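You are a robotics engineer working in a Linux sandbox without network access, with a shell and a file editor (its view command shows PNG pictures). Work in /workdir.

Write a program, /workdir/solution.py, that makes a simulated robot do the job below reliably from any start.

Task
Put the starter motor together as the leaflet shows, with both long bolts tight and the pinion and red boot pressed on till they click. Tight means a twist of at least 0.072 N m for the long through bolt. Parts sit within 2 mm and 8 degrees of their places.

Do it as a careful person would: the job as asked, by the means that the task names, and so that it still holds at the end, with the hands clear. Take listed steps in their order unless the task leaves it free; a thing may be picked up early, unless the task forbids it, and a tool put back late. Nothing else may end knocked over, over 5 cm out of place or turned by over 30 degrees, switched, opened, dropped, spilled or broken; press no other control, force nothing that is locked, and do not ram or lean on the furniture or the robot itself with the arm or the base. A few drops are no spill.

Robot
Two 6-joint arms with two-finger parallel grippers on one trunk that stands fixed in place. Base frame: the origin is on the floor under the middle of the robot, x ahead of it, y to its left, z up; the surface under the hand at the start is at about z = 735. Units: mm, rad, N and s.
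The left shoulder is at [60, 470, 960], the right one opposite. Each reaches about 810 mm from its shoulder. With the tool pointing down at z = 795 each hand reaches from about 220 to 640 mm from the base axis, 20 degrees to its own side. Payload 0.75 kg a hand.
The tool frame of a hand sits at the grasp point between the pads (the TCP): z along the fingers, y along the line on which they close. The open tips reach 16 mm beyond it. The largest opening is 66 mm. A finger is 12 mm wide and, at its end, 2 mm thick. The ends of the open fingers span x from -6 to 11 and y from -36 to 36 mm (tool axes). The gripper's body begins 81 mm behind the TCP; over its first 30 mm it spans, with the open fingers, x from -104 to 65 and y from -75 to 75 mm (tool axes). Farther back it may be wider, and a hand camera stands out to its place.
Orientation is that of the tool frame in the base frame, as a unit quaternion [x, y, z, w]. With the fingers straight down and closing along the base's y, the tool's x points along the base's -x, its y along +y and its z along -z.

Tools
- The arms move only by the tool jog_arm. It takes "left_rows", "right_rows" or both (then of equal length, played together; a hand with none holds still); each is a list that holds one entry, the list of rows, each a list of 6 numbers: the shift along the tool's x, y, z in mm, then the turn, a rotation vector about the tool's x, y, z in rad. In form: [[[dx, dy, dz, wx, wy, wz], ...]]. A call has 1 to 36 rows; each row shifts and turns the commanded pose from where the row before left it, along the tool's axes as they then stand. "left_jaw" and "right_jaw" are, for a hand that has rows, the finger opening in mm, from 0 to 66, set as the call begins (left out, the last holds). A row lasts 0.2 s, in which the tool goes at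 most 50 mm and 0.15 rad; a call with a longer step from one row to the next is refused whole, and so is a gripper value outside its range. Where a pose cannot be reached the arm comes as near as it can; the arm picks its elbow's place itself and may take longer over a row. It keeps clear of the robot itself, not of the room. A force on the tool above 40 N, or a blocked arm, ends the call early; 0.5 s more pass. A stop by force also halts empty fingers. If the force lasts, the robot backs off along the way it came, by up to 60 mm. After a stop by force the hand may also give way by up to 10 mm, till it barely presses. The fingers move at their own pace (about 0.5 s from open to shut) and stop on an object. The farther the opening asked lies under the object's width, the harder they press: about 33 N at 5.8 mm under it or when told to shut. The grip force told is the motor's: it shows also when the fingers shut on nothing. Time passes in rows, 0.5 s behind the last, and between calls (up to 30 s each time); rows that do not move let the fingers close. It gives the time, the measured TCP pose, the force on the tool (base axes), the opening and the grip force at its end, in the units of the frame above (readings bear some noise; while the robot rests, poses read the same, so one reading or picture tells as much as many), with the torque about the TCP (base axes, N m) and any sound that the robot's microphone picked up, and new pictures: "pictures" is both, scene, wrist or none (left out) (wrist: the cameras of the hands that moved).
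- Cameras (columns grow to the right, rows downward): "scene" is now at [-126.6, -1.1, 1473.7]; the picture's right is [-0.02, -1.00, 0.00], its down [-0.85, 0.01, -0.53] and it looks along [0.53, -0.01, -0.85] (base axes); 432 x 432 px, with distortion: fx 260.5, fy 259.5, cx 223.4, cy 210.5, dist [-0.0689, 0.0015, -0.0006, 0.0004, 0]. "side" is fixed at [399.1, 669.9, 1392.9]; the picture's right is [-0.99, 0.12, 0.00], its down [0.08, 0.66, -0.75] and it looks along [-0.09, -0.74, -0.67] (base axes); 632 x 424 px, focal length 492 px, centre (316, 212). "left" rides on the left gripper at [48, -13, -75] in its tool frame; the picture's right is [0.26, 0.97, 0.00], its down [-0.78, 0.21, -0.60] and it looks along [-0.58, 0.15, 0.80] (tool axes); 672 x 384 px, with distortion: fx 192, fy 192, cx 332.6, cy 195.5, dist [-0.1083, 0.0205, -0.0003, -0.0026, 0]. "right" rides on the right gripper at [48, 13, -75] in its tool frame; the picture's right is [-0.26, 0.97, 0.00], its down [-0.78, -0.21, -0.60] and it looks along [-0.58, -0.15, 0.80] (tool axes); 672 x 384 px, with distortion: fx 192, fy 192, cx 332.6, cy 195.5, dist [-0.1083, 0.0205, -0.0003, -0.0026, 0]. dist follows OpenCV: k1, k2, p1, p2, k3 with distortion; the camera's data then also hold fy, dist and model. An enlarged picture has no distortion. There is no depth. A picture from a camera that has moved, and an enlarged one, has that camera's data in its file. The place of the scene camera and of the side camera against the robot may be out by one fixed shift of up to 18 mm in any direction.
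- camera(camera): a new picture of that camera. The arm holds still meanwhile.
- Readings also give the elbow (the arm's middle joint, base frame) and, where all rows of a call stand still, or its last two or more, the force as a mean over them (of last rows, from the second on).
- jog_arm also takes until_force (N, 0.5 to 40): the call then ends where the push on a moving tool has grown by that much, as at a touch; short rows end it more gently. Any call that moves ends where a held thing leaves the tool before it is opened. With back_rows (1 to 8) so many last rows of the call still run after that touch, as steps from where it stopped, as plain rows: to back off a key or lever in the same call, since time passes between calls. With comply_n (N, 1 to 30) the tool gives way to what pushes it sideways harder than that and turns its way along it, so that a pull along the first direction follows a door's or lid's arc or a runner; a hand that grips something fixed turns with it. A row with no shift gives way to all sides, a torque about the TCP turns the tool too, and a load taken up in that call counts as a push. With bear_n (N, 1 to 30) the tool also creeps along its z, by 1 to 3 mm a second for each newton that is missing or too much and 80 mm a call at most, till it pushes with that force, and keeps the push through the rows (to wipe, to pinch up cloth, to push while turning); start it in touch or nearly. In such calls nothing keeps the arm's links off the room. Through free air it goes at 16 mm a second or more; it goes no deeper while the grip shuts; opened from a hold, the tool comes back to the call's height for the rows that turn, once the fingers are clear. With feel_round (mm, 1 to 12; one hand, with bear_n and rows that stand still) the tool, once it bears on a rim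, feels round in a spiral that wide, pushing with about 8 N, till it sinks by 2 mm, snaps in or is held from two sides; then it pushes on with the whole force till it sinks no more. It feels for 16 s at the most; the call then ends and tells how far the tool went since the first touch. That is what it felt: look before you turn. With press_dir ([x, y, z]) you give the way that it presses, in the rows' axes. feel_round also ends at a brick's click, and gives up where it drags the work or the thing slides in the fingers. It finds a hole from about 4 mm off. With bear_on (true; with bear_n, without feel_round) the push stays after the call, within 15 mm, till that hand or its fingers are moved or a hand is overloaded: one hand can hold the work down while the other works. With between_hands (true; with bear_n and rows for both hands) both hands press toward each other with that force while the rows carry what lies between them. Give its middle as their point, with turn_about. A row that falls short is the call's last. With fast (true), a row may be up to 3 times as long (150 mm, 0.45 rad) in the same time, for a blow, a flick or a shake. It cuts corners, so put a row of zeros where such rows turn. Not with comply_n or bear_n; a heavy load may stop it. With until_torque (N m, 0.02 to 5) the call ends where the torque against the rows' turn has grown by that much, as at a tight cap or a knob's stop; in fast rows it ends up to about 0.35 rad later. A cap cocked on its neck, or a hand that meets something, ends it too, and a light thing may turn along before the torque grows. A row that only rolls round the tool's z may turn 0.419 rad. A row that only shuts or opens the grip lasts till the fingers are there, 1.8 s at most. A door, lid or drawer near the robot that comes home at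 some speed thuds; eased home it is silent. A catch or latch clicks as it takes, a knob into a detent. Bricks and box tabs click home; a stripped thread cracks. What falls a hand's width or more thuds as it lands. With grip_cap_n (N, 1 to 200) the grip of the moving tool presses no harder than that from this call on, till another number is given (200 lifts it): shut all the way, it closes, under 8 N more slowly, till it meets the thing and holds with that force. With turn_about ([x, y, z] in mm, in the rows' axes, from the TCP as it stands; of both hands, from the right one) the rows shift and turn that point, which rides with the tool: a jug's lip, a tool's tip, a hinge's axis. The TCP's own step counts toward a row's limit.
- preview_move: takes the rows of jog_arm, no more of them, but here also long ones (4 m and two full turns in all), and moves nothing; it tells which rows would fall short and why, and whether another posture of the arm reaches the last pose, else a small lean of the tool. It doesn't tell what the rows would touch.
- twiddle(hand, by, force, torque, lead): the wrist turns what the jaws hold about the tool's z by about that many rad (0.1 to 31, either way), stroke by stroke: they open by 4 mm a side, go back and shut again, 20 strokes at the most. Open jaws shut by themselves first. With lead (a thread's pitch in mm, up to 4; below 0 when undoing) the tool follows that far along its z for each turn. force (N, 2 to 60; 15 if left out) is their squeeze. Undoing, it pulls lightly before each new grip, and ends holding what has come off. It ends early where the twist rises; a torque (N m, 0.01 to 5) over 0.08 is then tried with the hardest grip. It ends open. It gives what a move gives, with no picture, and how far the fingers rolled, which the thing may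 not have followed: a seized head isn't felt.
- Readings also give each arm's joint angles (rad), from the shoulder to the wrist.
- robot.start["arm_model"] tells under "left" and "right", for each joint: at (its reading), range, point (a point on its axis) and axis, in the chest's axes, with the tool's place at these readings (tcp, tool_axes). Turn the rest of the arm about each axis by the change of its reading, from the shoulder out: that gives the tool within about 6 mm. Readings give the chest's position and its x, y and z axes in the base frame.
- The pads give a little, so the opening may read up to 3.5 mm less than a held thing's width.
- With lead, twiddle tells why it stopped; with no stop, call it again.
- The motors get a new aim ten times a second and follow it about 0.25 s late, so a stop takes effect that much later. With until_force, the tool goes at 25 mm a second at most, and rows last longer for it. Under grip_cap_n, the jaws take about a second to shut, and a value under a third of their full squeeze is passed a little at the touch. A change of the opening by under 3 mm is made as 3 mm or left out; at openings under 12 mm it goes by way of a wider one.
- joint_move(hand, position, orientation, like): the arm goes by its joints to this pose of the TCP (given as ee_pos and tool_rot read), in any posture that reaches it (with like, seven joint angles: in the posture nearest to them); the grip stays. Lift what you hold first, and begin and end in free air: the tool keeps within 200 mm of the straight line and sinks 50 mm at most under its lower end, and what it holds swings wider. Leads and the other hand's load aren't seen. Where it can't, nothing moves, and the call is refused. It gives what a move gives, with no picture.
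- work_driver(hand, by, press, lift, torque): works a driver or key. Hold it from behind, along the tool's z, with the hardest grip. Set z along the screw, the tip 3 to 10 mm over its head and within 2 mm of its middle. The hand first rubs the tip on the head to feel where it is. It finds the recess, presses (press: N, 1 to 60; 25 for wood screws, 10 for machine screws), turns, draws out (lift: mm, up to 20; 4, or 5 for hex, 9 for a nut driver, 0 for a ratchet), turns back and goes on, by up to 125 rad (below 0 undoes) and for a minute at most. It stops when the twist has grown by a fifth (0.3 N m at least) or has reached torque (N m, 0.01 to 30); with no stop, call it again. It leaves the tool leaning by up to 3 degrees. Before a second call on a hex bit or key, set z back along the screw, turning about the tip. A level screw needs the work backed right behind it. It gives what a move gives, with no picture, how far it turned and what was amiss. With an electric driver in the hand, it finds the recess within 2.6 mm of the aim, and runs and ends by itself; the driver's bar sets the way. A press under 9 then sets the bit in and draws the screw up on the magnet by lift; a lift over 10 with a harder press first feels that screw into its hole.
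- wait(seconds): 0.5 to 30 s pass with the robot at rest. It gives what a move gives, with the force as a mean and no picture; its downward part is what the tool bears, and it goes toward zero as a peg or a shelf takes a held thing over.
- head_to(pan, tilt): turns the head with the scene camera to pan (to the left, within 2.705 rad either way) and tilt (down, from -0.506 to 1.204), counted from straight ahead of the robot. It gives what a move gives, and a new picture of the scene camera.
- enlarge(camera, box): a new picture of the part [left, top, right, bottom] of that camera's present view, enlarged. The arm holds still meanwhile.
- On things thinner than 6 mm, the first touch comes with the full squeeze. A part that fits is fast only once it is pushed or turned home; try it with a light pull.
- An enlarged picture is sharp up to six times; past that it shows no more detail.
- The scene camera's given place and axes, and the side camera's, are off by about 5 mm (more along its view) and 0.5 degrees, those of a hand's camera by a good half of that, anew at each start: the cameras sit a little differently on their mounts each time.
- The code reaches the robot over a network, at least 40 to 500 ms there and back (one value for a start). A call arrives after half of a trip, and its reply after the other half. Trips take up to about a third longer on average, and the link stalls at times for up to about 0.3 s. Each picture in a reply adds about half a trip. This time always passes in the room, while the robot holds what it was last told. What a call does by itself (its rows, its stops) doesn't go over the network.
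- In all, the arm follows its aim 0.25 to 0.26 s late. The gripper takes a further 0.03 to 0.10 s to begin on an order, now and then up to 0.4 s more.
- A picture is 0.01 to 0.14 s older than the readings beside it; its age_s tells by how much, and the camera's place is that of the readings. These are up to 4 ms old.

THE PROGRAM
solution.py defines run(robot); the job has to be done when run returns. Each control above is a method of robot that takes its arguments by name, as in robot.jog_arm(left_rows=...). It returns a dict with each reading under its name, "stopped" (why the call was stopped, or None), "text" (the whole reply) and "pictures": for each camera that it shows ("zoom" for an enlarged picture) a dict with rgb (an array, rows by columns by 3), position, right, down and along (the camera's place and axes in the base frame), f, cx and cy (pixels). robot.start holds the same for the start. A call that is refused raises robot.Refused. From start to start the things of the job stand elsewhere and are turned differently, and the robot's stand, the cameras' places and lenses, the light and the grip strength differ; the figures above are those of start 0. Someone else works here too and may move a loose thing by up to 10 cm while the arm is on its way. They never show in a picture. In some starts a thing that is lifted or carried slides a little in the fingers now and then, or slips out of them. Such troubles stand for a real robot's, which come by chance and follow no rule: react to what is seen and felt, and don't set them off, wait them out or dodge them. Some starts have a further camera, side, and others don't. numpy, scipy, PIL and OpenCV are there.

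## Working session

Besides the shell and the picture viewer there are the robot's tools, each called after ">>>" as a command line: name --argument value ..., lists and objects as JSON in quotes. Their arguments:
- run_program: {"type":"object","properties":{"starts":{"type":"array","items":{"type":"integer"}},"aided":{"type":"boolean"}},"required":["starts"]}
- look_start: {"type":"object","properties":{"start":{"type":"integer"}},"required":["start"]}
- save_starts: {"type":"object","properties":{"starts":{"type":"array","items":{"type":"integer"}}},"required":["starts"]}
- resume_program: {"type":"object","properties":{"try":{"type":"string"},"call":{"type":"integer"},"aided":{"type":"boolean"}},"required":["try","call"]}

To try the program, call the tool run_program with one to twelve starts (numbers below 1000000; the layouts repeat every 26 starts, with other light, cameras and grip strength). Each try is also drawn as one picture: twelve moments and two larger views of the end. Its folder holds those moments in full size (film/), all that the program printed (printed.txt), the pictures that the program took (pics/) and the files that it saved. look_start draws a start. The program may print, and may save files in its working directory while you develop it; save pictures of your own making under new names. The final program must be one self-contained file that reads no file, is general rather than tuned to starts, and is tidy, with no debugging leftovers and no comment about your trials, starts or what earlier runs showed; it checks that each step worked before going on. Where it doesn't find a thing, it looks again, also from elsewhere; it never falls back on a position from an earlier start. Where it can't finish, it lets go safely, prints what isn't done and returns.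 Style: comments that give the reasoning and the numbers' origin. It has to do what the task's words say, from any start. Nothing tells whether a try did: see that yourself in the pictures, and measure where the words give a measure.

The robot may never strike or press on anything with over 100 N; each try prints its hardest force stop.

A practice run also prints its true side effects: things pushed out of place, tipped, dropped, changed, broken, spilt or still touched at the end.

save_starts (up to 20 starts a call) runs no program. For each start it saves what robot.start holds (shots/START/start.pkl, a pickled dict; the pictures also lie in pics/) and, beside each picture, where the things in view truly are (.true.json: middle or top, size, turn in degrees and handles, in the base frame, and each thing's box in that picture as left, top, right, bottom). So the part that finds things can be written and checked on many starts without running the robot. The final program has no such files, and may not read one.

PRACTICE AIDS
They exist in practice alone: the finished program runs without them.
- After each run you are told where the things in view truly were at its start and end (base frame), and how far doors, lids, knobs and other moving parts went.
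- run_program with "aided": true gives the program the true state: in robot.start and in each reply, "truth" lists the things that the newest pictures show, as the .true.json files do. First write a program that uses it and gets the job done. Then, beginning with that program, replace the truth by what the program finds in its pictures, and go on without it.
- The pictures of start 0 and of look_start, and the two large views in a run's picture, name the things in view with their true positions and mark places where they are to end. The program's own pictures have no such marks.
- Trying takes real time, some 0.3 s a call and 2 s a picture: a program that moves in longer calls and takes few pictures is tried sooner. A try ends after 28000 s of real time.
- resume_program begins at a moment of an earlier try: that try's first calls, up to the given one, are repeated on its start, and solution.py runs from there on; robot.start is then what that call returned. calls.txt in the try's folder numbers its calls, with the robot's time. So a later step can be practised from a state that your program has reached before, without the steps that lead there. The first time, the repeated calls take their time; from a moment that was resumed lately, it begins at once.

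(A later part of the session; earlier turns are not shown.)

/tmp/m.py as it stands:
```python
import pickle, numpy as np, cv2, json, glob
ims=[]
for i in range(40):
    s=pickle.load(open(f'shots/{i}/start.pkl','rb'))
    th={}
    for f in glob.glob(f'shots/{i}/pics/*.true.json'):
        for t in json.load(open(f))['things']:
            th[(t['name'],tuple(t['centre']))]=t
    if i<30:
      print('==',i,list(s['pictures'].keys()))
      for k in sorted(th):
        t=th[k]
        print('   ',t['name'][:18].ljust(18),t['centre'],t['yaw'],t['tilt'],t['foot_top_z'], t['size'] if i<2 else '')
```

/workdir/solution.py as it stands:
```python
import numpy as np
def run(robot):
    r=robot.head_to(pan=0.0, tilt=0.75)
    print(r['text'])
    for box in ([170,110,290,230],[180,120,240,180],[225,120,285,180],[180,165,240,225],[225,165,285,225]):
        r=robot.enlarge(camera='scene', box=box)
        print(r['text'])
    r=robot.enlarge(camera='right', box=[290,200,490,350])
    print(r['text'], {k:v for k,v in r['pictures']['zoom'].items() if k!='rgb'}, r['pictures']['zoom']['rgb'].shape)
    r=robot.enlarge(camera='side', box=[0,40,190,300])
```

View /workdir/runs/003_start0/film.png

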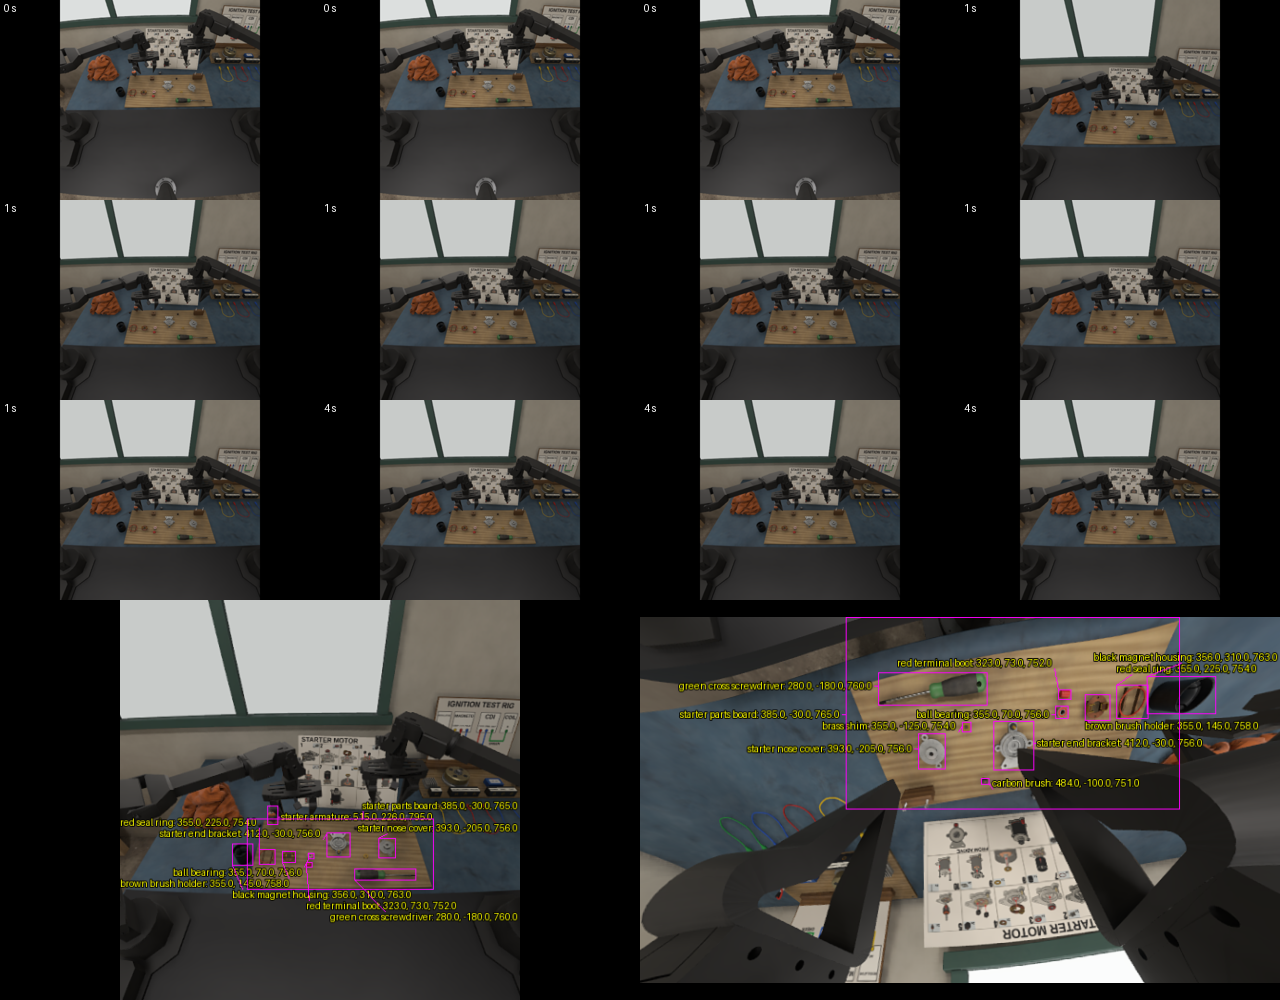

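View /workdir/runs/003_start0/pics/007_zoom.png

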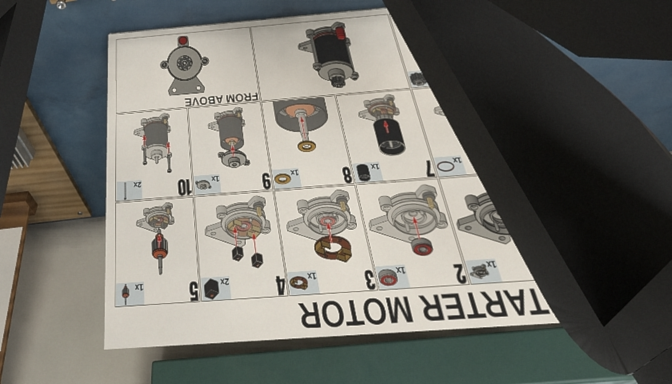

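View /workdir/runs/003_start0/pics/002_zoom.png

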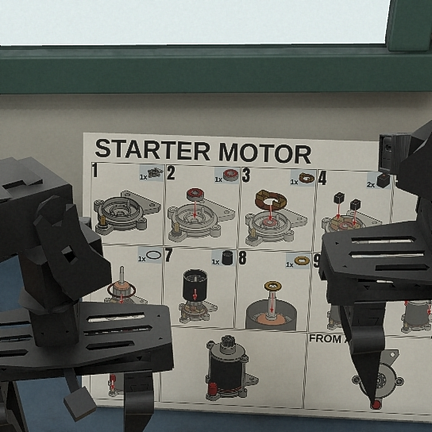

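```bash
cd /workdir; sed -i "s/t\['yaw'\],t\['tilt'\],t\['foot_top_z'\]/t.get('yaw'),t.get('tilt'),t.get('foot_top_z')/" /tmp/m.py; python3 /tmp/m.py > /tmp/all.txt; grep == /tmp/all.txt | grep -v side; for n in "parts boar" "nose" "armature" "magnet" "boot" "pinion" "screwd" ; do grep "$n" /tmp/all.txt | cut -c22- | tr -s ' ' | sed 's/\.0//g' | paste -sd'|' | sed "s/^/$n: /"; done; cut -c5-22 /tmp/all.txt | sort | uniq -c | sort -rn | head -20
```

```text
parts boar: r [385, -30, 765] -90 0 [735, 795] [600, 290, 60]|r [335, -130, 765] -90 0 [735, 795] [600, 290, 60]|r [385, 20, 765] -90 0 [735, 795] |r [336, -89, 765] -87 0 [735, 795] |r [385, -130, 765] -90 0 [735, 795] |r [419, 14, 765] -88 0 [735, 795] |r [335, -30, 765] -90 0 [735, 795] |r [416, 16, 765] -89 0 [735, 795] |r [385, 20, 765] -90 0 [735, 795] |r [320, -68, 765] -89 0 [735, 795] |r [335, 70, 765] -90 0 [735, 795] |r [385, 20, 765] -90 0 [735, 795] |r [440, -125, 765] -89 0 [735, 795] |r [390, -41, 765] -89 0 [735, 795] |r [335, 70, 765] -90 0 [735, 795] |r [318, 32, 765] -89 0 [735, 795] |r [385, -30, 765] -90 0 [735, 795] |r [385, 70, 765] -90 0 [735, 795] |r [330, -21, 765] -90 0 [735, 795] |r [335, -80, 765] -90 0 [735, 795] |r [385, -130, 765] -90 0 [735, 795] |r [335, 20, 765] -90 0 [735, 795] |r [335, -80, 765] -90 0 [735, 795] |r [320, -129, 765] -91 0 [735, 795] |r [385, 20, 765] -90 0 [735, 795] |r [385, -30, 765] -90 0 [735, 795] |r [335, -130, 765] -90 0 [735, 795] |r [385, 20, 765] -90 0 [735, 795] |r [336, -89, 765] -87 0 [735, 795] 
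nose: r [393, -205, 756] 12 0 [745, 767] [82, 57, 22]|r [334, -319, 756] 142 0 [745, 767] [82, 57, 22]|r [365, -150, 756] -90 0 [745, 767] |r [324, -259, 756] -87 0 [745, 767] |r [356, -212, 756] -91 0 [745, 767] |r [382, -318, 756] 88 0 [745, 767] |r [430, -164, 756] 167 0 [745, 767] |r [407, -127, 756] -160 0 [745, 767] |r [399, -155, 756] -89 0 [745, 767] |r [365, -150, 756] -90 0 [745, 767] |r [367, -213, 756] 89 0 [745, 767] |r [341, -110, 756] 10 0 [745, 767] |r [365, -150, 756] -90 0 [745, 767] |r [439, -313, 756] 11 0 [745, 767] |r [374, -211, 756] -89 0 [745, 767] |r [351, -119, 756] -24 0 [745, 767] |r [302, -138, 756] -89 0 [745, 767] |r [365, -200, 756] -90 0 [745, 767] |r [516, -35, 756] -147 0 [745, 767] |r [325, -206, 756] -179 0 [745, 767] |r [355, -249, 756] -122 0 [745, 767] |r [368, -284, 756] 2 0 [745, 767] |r [331, -136, 756] -166 0 [745, 767] |r [315, -250, 756] -90 0 [745, 767] |r [296, -298, 756] -91 0 [745, 767] |r [412, -164, 756] -138 0 [745, 767] |r [393, -205, 756] 12 0 [745, 767] |r [334, -319, 756] 142 0 [745, 767] |r [365, -150, 756] -90 0 [745, 767] |r [324, -260, 756] -87 0 [745, 767] 
armature:  [515, 226, 795] 148 0 [745, 845] [35, 35, 100]| [453, 163, 795] 9 0 [745, 845] [35, 35, 100]| [477, 304, 795] 65 0 [745, 845] | [298, 248, 785] -62 0 [735, 835] | [538, 180, 785] 175 0 [735, 835] | [425, 19, 795] 61 0 [745, 845] | [462, 160, 795] 20 0 [745, 845] | [398, 107, 795] 100 0 [745, 845] | [510, 210, 762] 176 90 [745, 780] | [422, 328, 785] -131 0 [735, 835] | [481, 150, 785] -89 0 [735, 835] | [502, 192, 785] -164 0 [735, 835] | [494, 198, 795] -127 0 [745, 845] | [542, -3, 799] -89 0 [749, 849] | [534, 221, 785] -29 0 [735, 835] | [466, 237, 795] 84 0 [745, 845] | [506, 157, 785] -170 0 [735, 835] | [464, 136, 795] 0 0 [745, 845] | [470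, 361, 795] -51 0 [745, 845] | [447, 146, 795] 91 0 [745, 845] | [545, 48, 753] -49 90 [730, 776] | [433, 152, 795] -121 0 [745, 845] | [331, 345, 785] -107 0 [735, 835] | [396, 110, 795] -147 0 [745, 845] | [379, 59, 795] 28 0 [745, 845] | [458, 144, 795] -82 0 [745, 845] | [515, 226, 795] 148 0 [745, 845] | [453, 163, 795] 9 0 [745, 845] | [477, 304, 795] 65 0 [745, 845] | [298, 248, 785] -62 0 [735, 835] 
magnet: i [356, 310, 763] -54 0 [735, 791] [54, 54, 56]|i [434, 62, 773] 50 0 [745, 801] [54, 54, 56]|i [437, 206, 773] 78 0 [745, 801] |i [367, 166, 773] -179 0 [745, 801] |i [434, 218, 773] 35 0 [745, 801] |i [334, 203, 763] 122 0 [735, 791] |i [543, 272, 773] 84 0 [745, 801] |i [462, 241, 773] -157 0 [745, 801] |i [421, 366, 763] -45 0 [735, 791] |i [543, 143, 770] -80 19 [733, 807] |i [357, 183, 773] 8 0 [745, 801] |i [434, 343, 773] 103 0 [745, 801] |i [457, 293, 773] 104 0 [745, 801] |i [480, 88, 773] 5 0 [745, 801] |i [437, 130, 773] 83 0 [745, 801] |i [439, 331, 773] -105 0 [745, 801] |i [426, 247, 773] 145 0 [745, 801] |i [372, 316, 763] -146 0 [735, 791] |i [515, 253, 773] 112 0 [745, 801] |i [382, 244, 773] 30 0 [745, 801] |i [476, 154, 773] 0 0 [745, 801] |i [524, 45, 773] -157 0 [745, 801] |i [388, 179, 773] -115 0 [745, 801] |i [478, 115, 773] 19 0 [745, 801] |i [456, 117, 773] 172 0 [745, 801] |i [460, 235, 773] -90 0 [745, 801] |i [356, 310, 763] -54 0 [735, 791] |i [434, 62, 773] 50 0 [745, 801] |i [437, 206, 773] 78 0 [745, 801] |i [367, 166, 773] -179 0 [745, 801] 
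boot:  [323, 73, 752] -171 90 [745, 760] [15, 15, 18]| [454, -285, 752] 146 90 [745, 760] [15, 15, 18]| [442, -120, 752] -167 90 [744, 761] | [287, -121, 752] 0 90 [745, 760] | [487, -50, 752] -61 90 [745, 760] | [441, -300, 753] 158 90 [744, 761] | [373, -8, 752] -106 90 [745, 760] | [493, -38, 742] -94 90 [735, 750] | [577, 9, 742] -6 90 [734, 751] | [336, -4, 752] 61 90 [745, 760] | [464, -97, 752] -96 90 [745, 760] | [495, 40, 742] 5 90 [735, 750] | [564, -117, 742] 29 90 [735, 750] | [569, -283, 752] -138 90 [745, 760] | [510, -38, 752] -76 90 [745, 760] | [475, 56, 752] -168 90 [745, 760] | [505, -100, 742] 102 90 [735, 750] | [455, -157, 752] 126 90 [745, 760] | [561, 35, 742] -98 90 [735, 750] | [353, 53, 752] 176 90 [745, 760] | [396, -142, 752] 172 90 [744, 761] | [484, -177, 752] -119 90 [745, 760] | [463, -147, 752] -91 90 [745, 760] | [459, -13, 752] 161 90 [745, 760] | [515, -110, 742] 61 90 [735, 750] | [507, -69, 752] 173 90 [745, 760] | [323, 74, 752] -171 90 [745, 760] | [454, -285, 752] 146 90 [745, 760] | [442, -120, 752] -167 90 [744, 761] | [287, -121, 752] 0 90 [745, 760] 
pinion:  [557, 29, 741] 46 0 [735, 748] [22, 22, 13]| [414, -205, 751] -99 0 [745, 758] [22, 22, 13]| [458, -67, 751] -17 0 [745, 758] | [454, -147, 751] -36 0 [745, 758] | [548, -15, 741] -95 0 [735, 748] | [505, -175, 751] -45 0 [745, 758] | [610, -163, 741] 78 0 [735, 748] | [488, -135, 747] 13 39 [734, 760] | [498, -54, 751] 176 0 [745, 758] | [538, -30, 747] 117 40 [732, 761] | [473, -45, 747] -71 36 [733, 760] | [500, 132, 741] -86 0 [735, 748] | [425, -155, 751] -118 0 [745, 758] | [504, -194, 751] -21 0 [745, 758] | [418, 50, 751] -65 0 [745, 758] | [497, -105, 741] 110 0 [735, 748] | [444, -92, 751] -87 0 [745, 758] | [539, -139, 747] 124 36 [732, 761] | [324, 100, 751]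 -87 0 [745, 758] | [385, -89, 751] -176 0 [745, 758] | [510, -49, 741] 116 0 [735, 748] | [546, -300, 741] -24 0 [735, 748] | [467, 3, 751] -106 0 [745, 758] | [503, -75, 741] -97 0 [735, 748] | [360, -63, 751] -99 0 [745, 758] | [544, -157, 741] -14 0 [735, 748] | [557, 29, 741] 46 0 [735, 748] | [414, -205, 751] -99 0 [745, 758] | [458, -67, 751] -17 0 [745, 758] | [454, -147, 751] -36 0 [745, 758] 
screwd: d [280, -180, 760] -90 0 [745, 776] [204, 34, 31]|d [280, -130, 760] -90 0 [745, 776] |d [271, -190, 760] -91 0 [745, 776] |d [280, -280, 760] -90 0 [745, 776] |d [319, -138, 760] -88 0 [745, 776] |d [230, -180, 760] -90 0 [745, 776] |d [314, -136, 760] -89 0 [745, 776] |d [280, -130, 760] -90 0 [745, 776] |d [218, -220, 760] -89 0 [745, 776] |d [230, -80, 760] -90 0 [745, 776] |d [280, -130, 760] -90 0 [745, 776] |d [337, -277, 760] -89 0 [745, 776] |d [288, -193, 760] -89 0 [745, 776] |d [230, -80, 760] -90 0 [745, 776] |d [217, -120, 760] -89 0 [745, 776] |d [280, -180, 760] -90 0 [745, 776] |d [280, -80, 760] -90 0 [745, 776] |d [223, -170, 760] -90 0 [745, 776] |d [230, -230, 760] -90 0 [745, 776] |d [280, -280, 760] -90 0 [745, 776] |d [230, -130, 760] -90 0 [745, 776] |d [211, -276, 760] -91 0 [745, 776] |d [280, -130, 760] -90 0 [745, 776] |d [280, -180, 760] -90 0 [745, 776] |d [230, -280, 760] -90 0 [745, 776] |d [280, -130, 760] -90 0 [745, 776] |d [238, -244, 760] -87 0 [745, 776] 
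     60 long through bolt 
     59 carbon brush      
     30 steel pinion      
     30 starter nose cover
     30 starter end bracke
     30 starter armature  
     30 red terminal boot 
     30 red seal ring     
     30 brown brush holder
     30 brass shim        
     30 black magnet housi
     30 ball bearing      
     29 starter parts boar
     27 green cross screwd
     10  ['scene', 'right'
      3 starter leaflet   
      2 9 ['scene', 'right
      2 8 ['scene', 'right
      2 7 ['scene', 'right
      2 6 ['scene', 'right
```

```bash
cd /workdir; cat > dev/lib0.py <<'E'
import numpy as np, pickle, time
from scipy.spatial.transform import Rotation as Rot
DOWN=np.diag([-1.,1,-1])
def Rz(a): return Rot.from_rotvec([0,0,a]).as_matrix()
def Ry(a): return Rot.from_rotvec([0,a,0]).as_matrix()
def Rx(a): return Rot.from_rotvec([a,0,0]).as_matrix()
class Arm:
    def __init__(s,robot,name):
        s.r=robot; s.n=name; s.last=robot.start
        s.p,s.R=s.read()
    def read(s):
        return np.array(s.last[s.n+'_ee_pos']), Rot.from_quat(s.last[s.n+'_tool_rot']).as_matrix()
    def rows(s,p,R,step=35,turn=0.12):
        rv=Rot.from_matrix(s.R.T@R).as_rotvec()
        n=int(max(1,np.ceil(np.linalg.norm(p-s.p)/step),np.ceil(np.linalg.norm(rv)/turn)))
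        out=[];Rc=s.R
        for i in range(n):
            out.append([*map(float,Rc.T@(p-s.p)/n),*map(float,rv/n)])
            Rc=Rc@Rot.from_rotvec(rv/n).as_matrix()
        return out
    def go(s,p,R=None,step=35,turn=0.12,jaw=None,**kw):
        p=np.array(p,float); R=s.R if R is None else R
        rows=s.rows(p,R,step,turn)
        if jaw is not None: kw[s.n+'_jaw']=jaw
        while rows:
            s.last=s.r.jog_arm(**{s.n+'_rows':[rows[:36]]},**kw); rows=rows[36:]
        s.p,s.R=p,R
        q,Q=s.read()
        print(s.n,'cmd',p.round(1),'err',(q-p).round(1),np.degrees(Rot.from_matrix(Q@R.T).as_rotvec()).round(2),'F',s.last[s.n+'_contact_force'],'w',s.last[s.n+'_grip_width'],s.last['stopped'],'t',s.last['clock'])
        return s.last
E
cat dev/lib0.py > solution.py; cat >> solution.py <<'E'
def run(robot):
    L=Arm(robot,'left'); R=Arm(robot,'right')
    L.go([330,380,1000]); r=R.go([330,-380,1000])
    print(r['text'])
    r=robot.head_to(pan=0.0, tilt=0.75)
    for box in ([186,140,256,210],[246,140,316,210],[186,170,256,240],[246,170,316,240]):
        r=robot.enlarge(camera='scene', box=box)
    r=R.go([440,-60,900],Ry(-0.9)@DOWN,pictures='wrist')
    print(r['text'])
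E
```

```text
(no output)
```

>>> run_program --starts '[0]'

```text
start 0: the program ran to its end; ended at 11 s after 8 calls; force stops 0; side effects: none; picture: runs/004_start0/film.png
truly, at the start (base frame, mm): starter end bracket middle [412.0, -30.0, 756.0], turned -90.0 degrees; ball bearing middle [355.0, 70.0, 756.0], turned -90.0 degrees; brown brush holder middle [355.0, 145.0, 758.0], turned -90.0 degrees; carbon brush middle [484.0, -100.0, 751.0], turned 160.0 degrees; carbon brush middle [507.0, 285.0, 741.0], turned 46.0 degrees; starter armature middle [515.0, 226.0, 795.0], turned 148.0 degrees; red seal ring middle [355.0, 225.0, 754.0], turned -90.0 degrees; black magnet housing middle [356.0, 310.0, 763.0], turned -54.0 degrees; brass shim middle [355.0, -125.0, 754.0], turned -90.0 degrees; starter nose cover middle [393.0, -205.0, 756.0], turned 12.0 degrees; long through bolt middle [485.0, -235.0, 782.0], turned -90.0 degrees; long through bolt middle [485.0, -285.0, 782.0], turned -90.0 degrees; steel pinion middle [557.0, 29.0, 741.0], turned 46.0 degrees; red terminal boot middle [323.0, 73.0, 752.0], turned -171.0 degrees; starter parts board middle [385.0, -30.0, 765.0], turned -90.0 degrees; green cross screwdriver middle [280.0, -180.0, 760.0], turned -90.0 degrees
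truly, at the end (base frame, mm): starter end bracket middle [412.0, -30.0, 756.0], turned -90.0 degrees; ball bearing middle [355.0, 70.0, 756.0], turned -90.0 degrees; brown brush holder middle [355.0, 145.0, 758.0], turned -90.0 degrees; carbon brush middle [484.0, -100.0, 751.0], turned 160.0 degrees; carbon brush middle [507.0, 285.0, 741.0], turned 46.0 degrees; starter armature middle [515.0, 226.0, 795.0], turned 148.0 degrees; red seal ring middle [355.0, 225.0, 754.0], turned -90.0 degrees; black magnet housing middle [356.0, 310.0, 763.0], turned -54.0 degrees; brass shim middle [355.0, -125.0, 754.0], turned -90.0 degrees; starter nose cover middle [393.0, -205.0, 756.0], turned 12.0 degrees; long through bolt middle [485.0, -235.0, 782.0], turned -90.0 degrees; long through bolt middle [485.0, -285.0, 782.0], turned -90.0 degrees; steel pinion middle [557.0, 29.0, 741.0], turned 46.0 degrees; red terminal boot middle [323.0, 73.0, 752.0], turned -171.0 degrees; starter parts board middle [385.0, -30.0, 765.0], turned -90.0 degrees; green cross screwdriver middle [280.0, -180.0, 760.0], turned -90.0 degrees
left cmd [ 330.  380. 1000.] err [ 0.8 -2.5 -1.3] [-0.46  0.12 -0.11] F [3.7, -1.1, 1.3] w 65.9 None t 2.5
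right cmd [ 330. -380. 1000.] err [ 1.1  2.9 -2.3] [0.23 1.03 0.11] F [4.4, 0.4, 0.8] w 65.9 None t 4.8
clock: 4.8
left_ee_pos: [330.4, 379.5, 999.0]
left_tool_rot: [0.0, 1.0, 0.002, -0.006]
left_contact_force: [3.5, -1.6, 0.1]
left_wrist_torque: [0.0, -0.06, -0.01]
left_grip_width: 65.9
left_grip_force: 0.0
left_joint angles: [0.323, -0.211, 0.0, 2.009, 0.0, 1.358, 0.323]
left_elbow: [54.8, 472.1, 1265.9]
right_ee_pos: [331.1, -377.1, 997.7]
right_tool_rot: [-0.001, 1.0, -0.002, -0.012]
right_contact_force: [4.4, 0.4, 0.8]
right_wrist_torque: [-0.04, 0.05, -0.01]
right_grip_width: 65.9
right_grip_force: 0.0
right_joint angles: [0.326, -0.197, 0.0, 1.998, 0.005, 1.367, 0.323]
right_elbow: [59.9, -469.9, 1265.9]
right joints allow a turn about the tool's z of: [2.618, -3.316]
chest position: [0.0, 0.1, 960.1]
chest axes: [[1.0, 0.0, 0.0], [0.0, 1.0, 0.0], [0.0, 0.0, 1.0]]
head pan, tilt: [-0.016, 1.012]
right cmd [440. -60. 900.] err [-0.4 -2.6  2.5] [ 0.46  0.23 -0.16] F [-1.7, -4.2, 1.6] w 65.9 None t 10.9
clock: 10.9
left_ee_pos: [329.5, 379.7, 998.9]
left_tool_rot: [0.0, 1.0, 0.002, -0.006]
left_contact_force: [2.6, -1.5, 0.1]
left_wrist_torque: [0.02, -0.07, -0.01]
left_grip_width: 65.9
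left_grip_force: 0.0
left_joint angles: [0.323, -0.215, 0.0, 2.011, 0.002, 1.36, 0.321]
left_elbow: [54.8, 472.1, 1265.9]
right_ee_pos: [439.6, -62.6, 902.5]
right_tool_rot: [0.003, 0.901, 0.003, 0.433]
right_contact_force: [-1.7, -4.2, 1.6]
right_wrist_torque: [0.07, 0.03, 0.04]
right_grip_width: 65.9
right_grip_force: 0.0
right_joint angles: [1.068, 0.555, 0.0, 1.564, -1.11, 0.866, 1.775]
right_elbow: [160.0, -287.1, 1183.9]
right joints allow a turn about the tool's z of: [1.222, -4.712]
chest position: [0.0, 0.1, 960.1]
chest axes: [[1.0, 0.0, 0.0], [0.0, 1.0, 0.0], [0.0, 0.0, 1.0]]
head pan, tilt: [-0.002, 0.752]
```

```bash
cd /workdir; cat > dev/mont.py <<'E'
#!/usr/bin/env python3
"""mont.py out.png cols [scale] files..."""
import sys, cv2, numpy as np, os
out=sys.argv[1]; cols=int(sys.argv[2]); sc=float(sys.argv[3]); fs=sys.argv[4:]
ims=[]
for f in fs:
    rot=f.endswith(':r'); f=f[:-2] if rot else f
    im=cv2.imread(f)
    if rot: im=im[::-1,::-1].copy()
    im=cv2.resize(im,None,fx=sc,fy=sc,interpolation=cv2.INTER_AREA if sc<1 else cv2.INTER_CUBIC)
    cv2.putText(im,os.path.basename(f)[:-4],(2,11),0,0.4,(0,255,255),1)
    ims.append(im)
h=max(i.shape[0] for i in ims); w=max(i.shape[1] for i in ims)
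rows=(len(ims)+cols-1)//cols
M=np.zeros((rows*h,cols*w,3),np.uint8)
for k,i in enumerate(ims): M[k//cols*h:k//cols*h+i.shape[0],k%cols*w:k%cols*w+i.shape[1]]=i
cv2.imwrite(out,M)
E
ls runs/004_start0/pics/*.png; python3 dev/mont.py /tmp/a.png 2 1.4 runs/004_start0/pics/00[2-5]_zoom.png
```

```text
runs/004_start0/pics/000_left.png
runs/004_start0/pics/000_right.png
runs/004_start0/pics/000_scene.png
runs/004_start0/pics/000_side.png
runs/004_start0/pics/003_scene.png
runs/004_start0/pics/004_zoom.png
runs/004_start0/pics/005_zoom.png
runs/004_start0/pics/006_zoom.png
runs/004_start0/pics/007_zoom.png
runs/004_start0/pics/008_right.png
```

View /tmp/a.png

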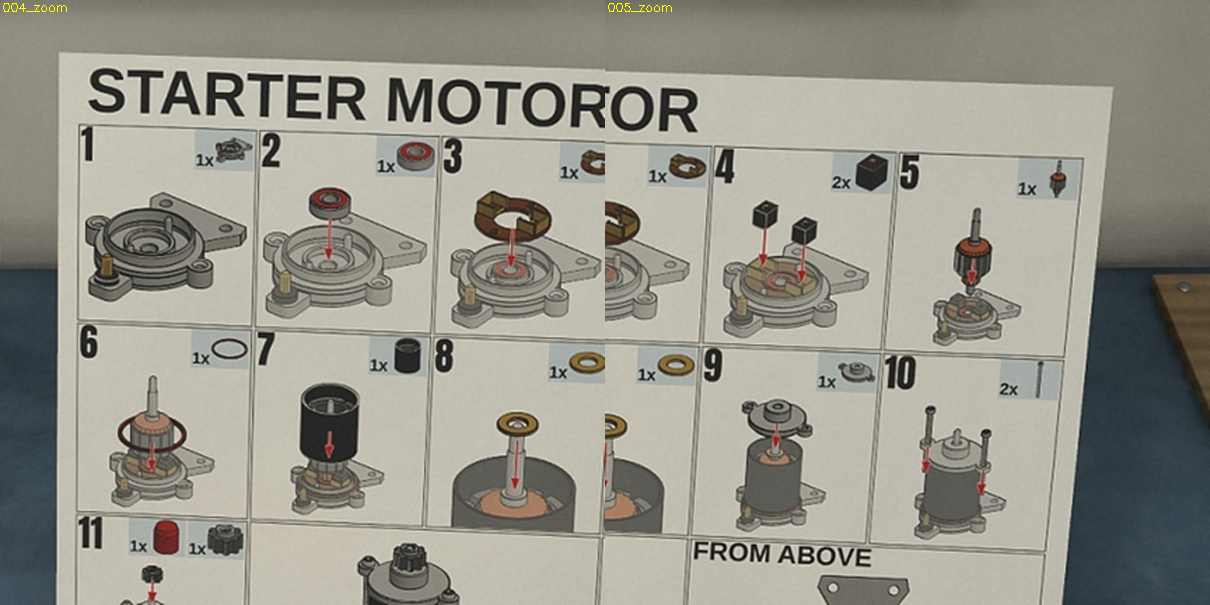

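View /workdir/runs/004_start0/pics/006_right.png

```text
The path /workdir/runs/004_start0/pics/006_right.png does not exist. Please provide a valid path.
```

```bash
cd /workdir; cat >> dev/lib0.py <<'E'
def project(pic,P):
    P=np.atleast_2d(np.array(P,float))-pic['position']
    x=P@pic['right']/(P@pic['along']); y=P@pic['down']/(P@pic['along'])
    if 'dist' in pic:
        k1,k2,p1,p2,k3=pic['dist']; r2=x*x+y*y; g=1+k1*r2+k2*r2**2+k3*r2**3
        x,y=x*g+2*p1*x*y+p2*(r2+2*x*x), y*g+p1*(r2+2*y*y)+2*p2*x*y
    return np.c_[pic['f']*x+pic['cx'], pic.get('fy',pic['f'])*y+pic['cy']]
def zoom_at(robot,cam,pic,P,size):
    u,v=project(pic,P)[0]; d=(np.array(P)-pic['position'])@pic['along']
    h=size/d*pic['f']/2; H,W=pic['rgb'].shape[:2]; w=h*W/H
    box=[int(max(0,u-w)),int(max(0,v-h)),int(min(W,u+w)),int(min(H,v+h))]
    r=robot.enlarge(camera=cam,box=box); print('zoom',box,r['text'][:20])
    return r['pictures']['zoom']
CAM={'left':(np.array([48,-13,-75.]),np.array([-0.578,0.150,0.802])),'right':(np.array([48,13,-75.]),np.array([-0.578,-0.150,0.802]))}
E
cat dev/lib0.py > solution.py; cat >> solution.py <<'E'
def run(robot):
    L=Arm(robot,'left'); R=Arm(robot,'right')
    L.go([330,380,1000]); r=R.go([330,-380,1000])
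    r=robot.head_to(pan=0.0, tilt=0.75)
    r=R.go([500,-60,900],Ry(-0.9)@DOWN,pictures='wrist')
    for box in [(x,y,x+120,y+70) for y in (50,110,170,230) for x in (220,320,420)]:
        robot.enlarge(camera='right',box=list(box))
E
python3 dev/mont.py /tmp/a.png 2 1 runs/004_start0/pics/00[67]_zoom.png runs/004_start0/pics/008_right.png
```

```text
(no output)
```

View /tmp/a.png

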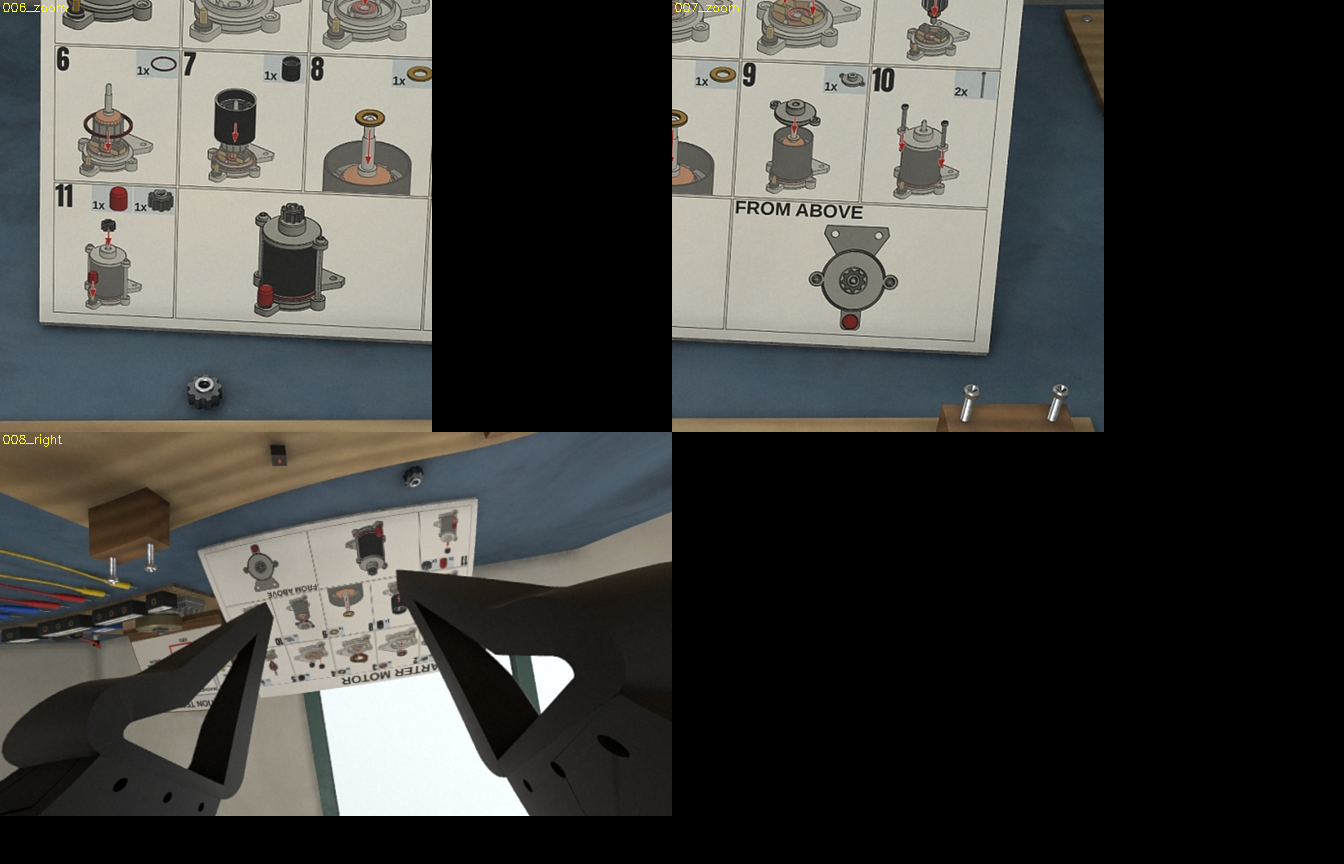

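```bash
cd /workdir; cat dev/lib0.py > solution.py; cat >> solution.py <<'E'
def run(robot):
    L=Arm(robot,'left'); R=Arm(robot,'right')
    L.go([330,380,1000]); r=R.go([330,-380,1000])
    r=R.go([520,-60,900],Ry(-0.9)@DOWN,pictures='wrist')
    r=R.go([520,-60,1020],Ry(-0.9)@DOWN,pictures='wrist')
    for box in [(x,y,x+112,y+64) for y in (10,70,130) for x in (220,320,420)]:
        robot.enlarge(camera='right',box=list(box))
    def look(A,P,size,h=60,dx=20,dy=0):
        r=A.go([P[0]+dx,P[1]+dy,P[2]+h],DOWN,pictures='wrist')
        zoom_at(robot,A.n,r['pictures'][A.n],P,size)
        return r
    R.go([420,-60,950],DOWN)
    look(R,[412,-30,760],110,h=50,dx=25)
    look(R,[412,-30,760],110,h=50,dx=60)
    look(R,[355,-125,754],50,h=50,dx=15)
    look(R,[393,-205,756],100,h=50,dx=15)
    R.go([400,-205,880])
    look(R,[485,-260,810],100,h=60,dx=0)
    look(R,[484,-100,751],50,h=90,dx=0)
    look(R,[484,-100,751],40,h=40,dx=0)
    look(R,[557,29,741],40,h=50,dx=-10)
    R.go([400,-205,880])
    look(R,[280,-180,760],160,h=60,dx=10)
    look(R,[280,-260,755],50,h=50,dx=10)
    R.go([330,-380,1000])
    L.go([340,70,900])
    look(L,[340,70,756],70,h=50,dx=10)
    look(L,[355,145,756],70,h=50,dx=15)
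    look(L,[355,225,756],80,h=50,dx=15)
    L.go([370,225,880])
    look(L,[356,310,780],90,h=70,dx=35)
    L.go([420,225,880])
    look(L,[515,226,795],130,h=50,dx=-60)
    L.go([420,225,900])
    look(L,[515,226,830],80,h=60,dx=20)
E
```

```text
(no output)
```

>>> run_program --starts '[0]'

```text
start 0: the program ran to its end; ended at 59 s after 53 calls; force stops 0; side effects: none; picture: runs/005_start0/film.png
truly, at the start (base frame, mm): starter end bracket middle [412.0, -30.0, 756.0], turned -90.0 degrees; ball bearing middle [355.0, 70.0, 756.0], turned -90.0 degrees; brown brush holder middle [355.0, 145.0, 758.0], turned -90.0 degrees; carbon brush middle [484.0, -100.0, 751.0], turned 160.0 degrees; carbon brush middle [507.0, 285.0, 741.0], turned 46.0 degrees; starter armature middle [515.0, 226.0, 795.0], turned 148.0 degrees; red seal ring middle [355.0, 225.0, 754.0], turned -90.0 degrees; black magnet housing middle [356.0, 310.0, 763.0], turned -54.0 degrees; brass shim middle [355.0, -125.0, 754.0], turned -90.0 degrees; starter nose cover middle [393.0, -205.0, 756.0], turned 12.0 degrees; long through bolt middle [485.0, -235.0, 782.0], turned -90.0 degrees; long through bolt middle [485.0, -285.0, 782.0], turned -90.0 degrees; steel pinion middle [557.0, 29.0, 741.0], turned 46.0 degrees; red terminal boot middle [323.0, 73.0, 752.0], turned -171.0 degrees; starter parts board middle [385.0, -30.0, 765.0], turned -90.0 degrees; green cross screwdriver middle [280.0, -180.0, 760.0], turned -90.0 degrees
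truly, at the end (base frame, mm): starter end bracket middle [412.0, -30.0, 756.0], turned -90.0 degrees; ball bearing middle [355.0, 70.0, 756.0], turned -90.0 degrees; brown brush holder middle [355.0, 145.0, 758.0], turned -90.0 degrees; carbon brush middle [484.0, -100.0, 751.0], turned 160.0 degrees; carbon brush middle [507.0, 285.0, 741.0], turned 46.0 degrees; starter armature middle [515.0, 226.0, 795.0], turned 148.0 degrees; red seal ring middle [355.0, 225.0, 754.0], turned -90.0 degrees; black magnet housing middle [356.0, 310.0, 763.0], turned -54.0 degrees; brass shim middle [355.0, -125.0, 754.0], turned -90.0 degrees; starter nose cover middle [393.0, -205.0, 756.0], turned 12.0 degrees; long through bolt middle [485.0, -235.0, 782.0], turned -90.0 degrees; long through bolt middle [485.0, -285.0, 782.0], turned -90.0 degrees; steel pinion middle [557.0, 29.0, 741.0], turned 46.0 degrees; red terminal boot middle [322.0, 74.0, 753.0], turned 171.0 degrees; orange work shirt middle [589.0, 495.0, 781.0], its own corners (two of the hem, then the upper outer ends) [[549.0, 535.0, 737.0], [483.0, 460.0, 737.0], [605.0, 435.0, 736.0], [513.0, 601.0, 736.0]], the middle of its top edge [590.0, 497.0, 737.0], 12% lying open; starter parts board middle [385.0, -30.0, 765.0], turned -90.0 degrees
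6, -0.8, -3.1] w 65.9 None t 25.0
right cmd [ 485. -260.  870.] err [-2.5  1.7  2. ] [ 0.46 -0.11  0.23] F [-4.9, -2.3, 0.3] w 65.9 None t 26.4
zoom [209, 72, 448, 209] 2.57 times; it has a
right cmd [ 484. -100.  841.] err [-0.6 -1.1  2.9] [0.46 0.   0.11] F [-5.7, -4.7, -0.9] w 65.9 None t 28.7
zoom [280, 95, 383, 154] 6.11 times; it has a
right cmd [ 484. -100.  791.] err [2.4 1.8 8.9] [ 0.8  -0.34  0.  ] F [1.9, 0.7, 2.0] w 65.9 None t 30.4
zoom [273, 110, 379, 171] 6.03 times; it has a
right cmd [547.  29. 791.] err [-44.2 -90.7   4.3] [0.34 0.11 0.11] F [-5.3, -5.9, 0.1] w 65.9 None t 32.0
zoom [409, 151, 499, 202] 6.36 times; it has a
right cmd [ 400. -205.  880.] err [-44.1 -86.8  -5.8] [-0.11  0.92  0.23] F [3.7, 2.5, -0.7] w 65.9 None t 35.2
right cmd [ 290. -180.  820.] err [-39.3 -90.3  -1.6] [-0.11  0.34 -0.11] F [2.5, 2.6, -1.7] w 65.9 None t 36.7
zoom [262, 37, 649, 259] 1.52 times; it has a
right cmd [ 290. -260.  805.] err [-42.8 -86.9  -2.8] [0.11 0.46 0.34] F [2.9, 1.9, -2.7] w 65.9 None t 38.6
zoom [394, 124, 520, 196] 4.45 times; it has a
right cmd [ 330. -380. 1000.] err [-45.9 -88.5  -8.4] [0.8  1.15 0.23] F [0.6, 0.5, -2.1] w 65.9 None t 41.3
left cmd [340.  70. 900.] err [0.6 3.3 6.1] [-0.34 -0.12  0.12] F [-3.3, 5.0, -0.9] w 65.9 None t 44.1
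left cmd [350.  70. 806.] err [ 0.3 -4.2 10.5] [-0.57 -0.46  0.23] F [1.1, 0.0, 1.2] w 65.9 None t 45.4
zoom [256, 77, 433, 178] 3.48 times; it has a
left cmd [370. 145. 806.] err [-1.8 -0.6 -9.2] [1.03 0.92 0.11] F [2.5, -3.3, -1.6] w 65.9 None t 47.3
zoom [236, 73, 440, 190] 3.01 times; it has a
left cmd [370. 225. 806.] err [-1.3 -0.9 -6.1] [0.57 0.92 0.11] F [2.7, -2.6, -1.6] w 65.9 None t 49.2
zoom [225, 65, 454, 196] 2.66 times; it has a
left cmd [370. 225. 880.] err [-2.2  1.8 -9.6] [0.8  1.26 0.11] F [0.2, 0.6, -1.8] w 65.9 None t 51.1
left cmd [391. 310. 850.] err [-2.  -2.8 -6.6] [0.23 1.15 0.  ] F [4.4, -1.0, -0.9] w 65.9 None t 52.5
zoom [226, 25, 472, 165] 2.32 times; it has a
left cmd [420. 225. 880.] err [-0.1  1.2  3.1] [-0.46 -0.11  0.23] F [-3.2, 2.4, -1.2] w 65.9 None t 54.4
left cmd [455. 226. 845.] err [-2.8 -0.3  5.1] [-0.34  0.34  0.23] F [-4.2, 2.0, 0.2] w 65.9 None t 55.5
zoom [186, 136, 444, 283] 2.42 times; it has a
left cmd [420. 225. 900.] err [ 2.7  0.4 -7.7] [0.11 0.92 0.23] F [4.7, -2.9, -1.2] w 65.9 None t 57.2
left cmd [535. 226. 890.] err [-5.2 -1.8  3.2] [-0.46  0.11  0.23] F [-5.5, 2.4, -1.0] w 65.9 None t 58.8
zoom [240, 62, 443, 178] 2.98 times; it has a
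```

```bash
cd /workdir; head -40 runs/005_start0/printed.txt | cut -c1-130; ls runs/005_start0/pics/*.png | xargs -n1 basename | paste -sd' '; cd runs/005_start0/pics; python3 /workdir/dev/mont.py /tmp/a.png 3 0.8 013_zoom.png:r 012_zoom.png:r 011_zoom.png:r 010_zoom.png:r 009_zoom.png:r 008_zoom.png:r 007_zoom.png:r 006_zoom.png:r 005_zoom.png:r
```

```text
left cmd [ 330.  380. 1000.] err [ 0.8 -2.5 -1.3] [-0.46  0.12 -0.11] F [3.7, -1.1, 1.3] w 65.9 None t 2.5
right cmd [ 330. -380. 1000.] err [ 1.1  2.9 -2.3] [0.23 1.03 0.11] F [4.4, 0.4, 0.8] w 65.9 None t 4.8
right cmd [520. -60. 900.] err [-1.  -1.2  2.7] [ 0.46  0.49 -0.16] F [-1.7, -5.2, 0.3] w 65.9 None t 8.0
right cmd [ 520.  -60. 1020.] err [  1.    1.1 -25.4] [-1.69  1.51  0.07] F [0.1, -0.3, -2.7] w 65.9 None t 9.7
right cmd [420. -60. 950.] err [-1.   0.   4.7] [ 0.   -0.57  0.11] F [-4.8, -6.4, -2.1] w 65.9 None t 15.7
right cmd [437. -30. 810.] err [-0.3 -2.3  4.5] [-0.23  0.11  0.11] F [-5.5, -6.4, 0.4] w 65.9 None t 17.4
zoom [168, 14, 481, 193] 1.84 times; it has a
right cmd [472. -30. 810.] err [-0.4  1.9  6.7] [ 0.34 -0.34  0.  ] F [-4.2, -5.0, 0.5] w 65.9 None t 19.0
zoom [114, 0, 484, 148] 1.57 times; it has a
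right cmd [ 370. -125.  804.] err [  1.   -2.2 -12.1] [-1.03  0.92  0.11] F [3.1, 2.8, -2.7] w 65.9 None t 21.2
zoom [252, 81, 405, 168] 4.10 times; it has a
right cmd [ 408. -205.  806.] err [-2.5  1.7 -8.7] [-0.57  1.15  0.23] F [3.3, 2.9, -2.7] w 65.9 None t 23.1
zoom [179, 48, 469, 214] 2.05 times; it has a
right cmd [ 400. -205.  880.] err [ -2.5  -4.2 -13.4] [-0.8   1.49  0.11] F [-0.6, -0.8, -3.1] w 65.9 None t 25.0
right cmd [ 485. -260.  870.] err [-2.5  1.7  2. ] [ 0.46 -0.11  0.23] F [-4.9, -2.3, 0.3] w 65.9 None t 26.4
zoom [209, 72, 448, 209] 2.57 times; it has a
right cmd [ 484. -100.  841.] err [-0.6 -1.1  2.9] [0.46 0.   0.11] F [-5.7, -4.7, -0.9] w 65.9 None t 28.7
zoom [280, 95, 383, 154] 6.11 times; it has a
right cmd [ 484. -100.  791.] err [2.4 1.8 8.9] [ 0.8  -0.34  0.  ] F [1.9, 0.7, 2.0] w 65.9 None t 30.4
zoom [273, 110, 379, 171] 6.03 times; it has a
right cmd [547.  29. 791.] err [-44.2 -90.7   4.3] [0.34 0.11 0.11] F [-5.3, -5.9, 0.1] w 65.9 None t 32.0
zoom [409, 151, 499, 202] 6.36 times; it has a
right cmd [ 400. -205.  880.] err [-44.1 -86.8  -5.8] [-0.11  0.92  0.23] F [3.7, 2.5, -0.7] w 65.9 None t 35.2
right cmd [ 290. -180.  820.] err [-39.3 -90.3  -1.6] [-0.11  0.34 -0.11] F [2.5, 2.6, -1.7] w 65.9 None t 36.7
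zoom [262, 37, 649, 259] 1.52 times; it has a
right cmd [ 290. -260.  805.] err [-42.8 -86.9  -2.8] [0.11 0.46 0.34] F [2.9, 1.9, -2.7] w 65.9 None t 38.6
zoom [394, 124, 520, 196] 4.45 times; it has a
right cmd [ 330. -380. 1000.] err [-45.9 -88.5  -8.4] [0.8  1.15 0.23] F [0.6, 0.5, -2.1] w 65.9 None t 41.3
left cmd [340.  70. 900.] err [0.6 3.3 6.1] [-0.34 -0.12  0.12] F [-3.3, 5.0, -0.9] w 65.9 None t 44.1
left cmd [350.  70. 806.] err [ 0.3 -4.2 10.5] [-0.57 -0.46  0.23] F [1.1, 0.0, 1.2] w 65.9 None t 45.4
zoom [256, 77, 433, 178] 3.48 times; it has a
left cmd [370. 145. 806.] err [-1.8 -0.6 -9.2] [1.03 0.92 0.11] F [2.5, -3.3, -1.6] w 65.9 None t 47.3
zoom [236, 73, 440, 190] 3.01 times; it has a
left cmd [370. 225. 806.] err [-1.3 -0.9 -6.1] [0.57 0.92 0.11] F [2.7, -2.6, -1.6] w 65.9 None t 49.2
zoom [225, 65, 454, 196] 2.66 times; it has a
left cmd [370. 225. 880.] err [-2.2  1.8 -9.6] [0.8  1.26 0.11] F [0.2, 0.6, -1.8] w 65.9 None t 51.1
left cmd [391. 310. 850.] err [-2.  -2.8 -6.6] [0.23 1.15 0.  ] F [4.4, -1.0, -0.9] w 65.9 None t 52.5
zoom [226, 25, 472, 165] 2.32 times; it has a
left cmd [420. 225. 880.] err [-0.1  1.2  3.1] [-0.46 -0.11  0.23] F [-3.2, 2.4, -1.2] w 65.9 None t 54.4
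left cmd [455. 226. 845.] err [-2.8 -0.3  5.1] [-0.34  0.34  0.23] F [-4.2, 2.0, 0.2] w 65.9 None t 55.5
000_left.png 000_right.png 000_scene.png 000_side.png 003_right.png 005_right.png 006_zoom.png 007_zoom.png 008_zoom.png 009_zoom.png 010_zoom.png 011_zoom.png 012_zoom.png 013_zoom.png 014_zoom.png 017_right.png 018_zoom.png 019_right.png 021_zoom.png 022_right.png 023_zoom.png 024_right.png 025_zoom.png 028_right.png 029_zoom.png 030_right.png 031_zoom.png 032_right.png 034_zoom.png 035_right.png 036_zoom.png 038_right.png 040_zoom.png 041_right.png 042_zoom.png 046_left.png 047_zoom.png 048_left.png 049_zoom.png 050_left.png 052_zoom.png 054_left.png 055_zoom.png 058_left.png 059_zoom.png 061_left.png 062_zoom.png[ WARN:0@0.073] global loadsave.cpp:275 findDecoder imread_('005_zoom.png'): can't open/read file: check file path/integrity
Traceback (most recent call last):
  File "/workdir/dev/mont.py", line 9, in <module>
    if rot: im=im[::-1,::-1].copy()
               ~~^^^^^^^^^^^
TypeError: 'NoneType' object is not subscriptable
```

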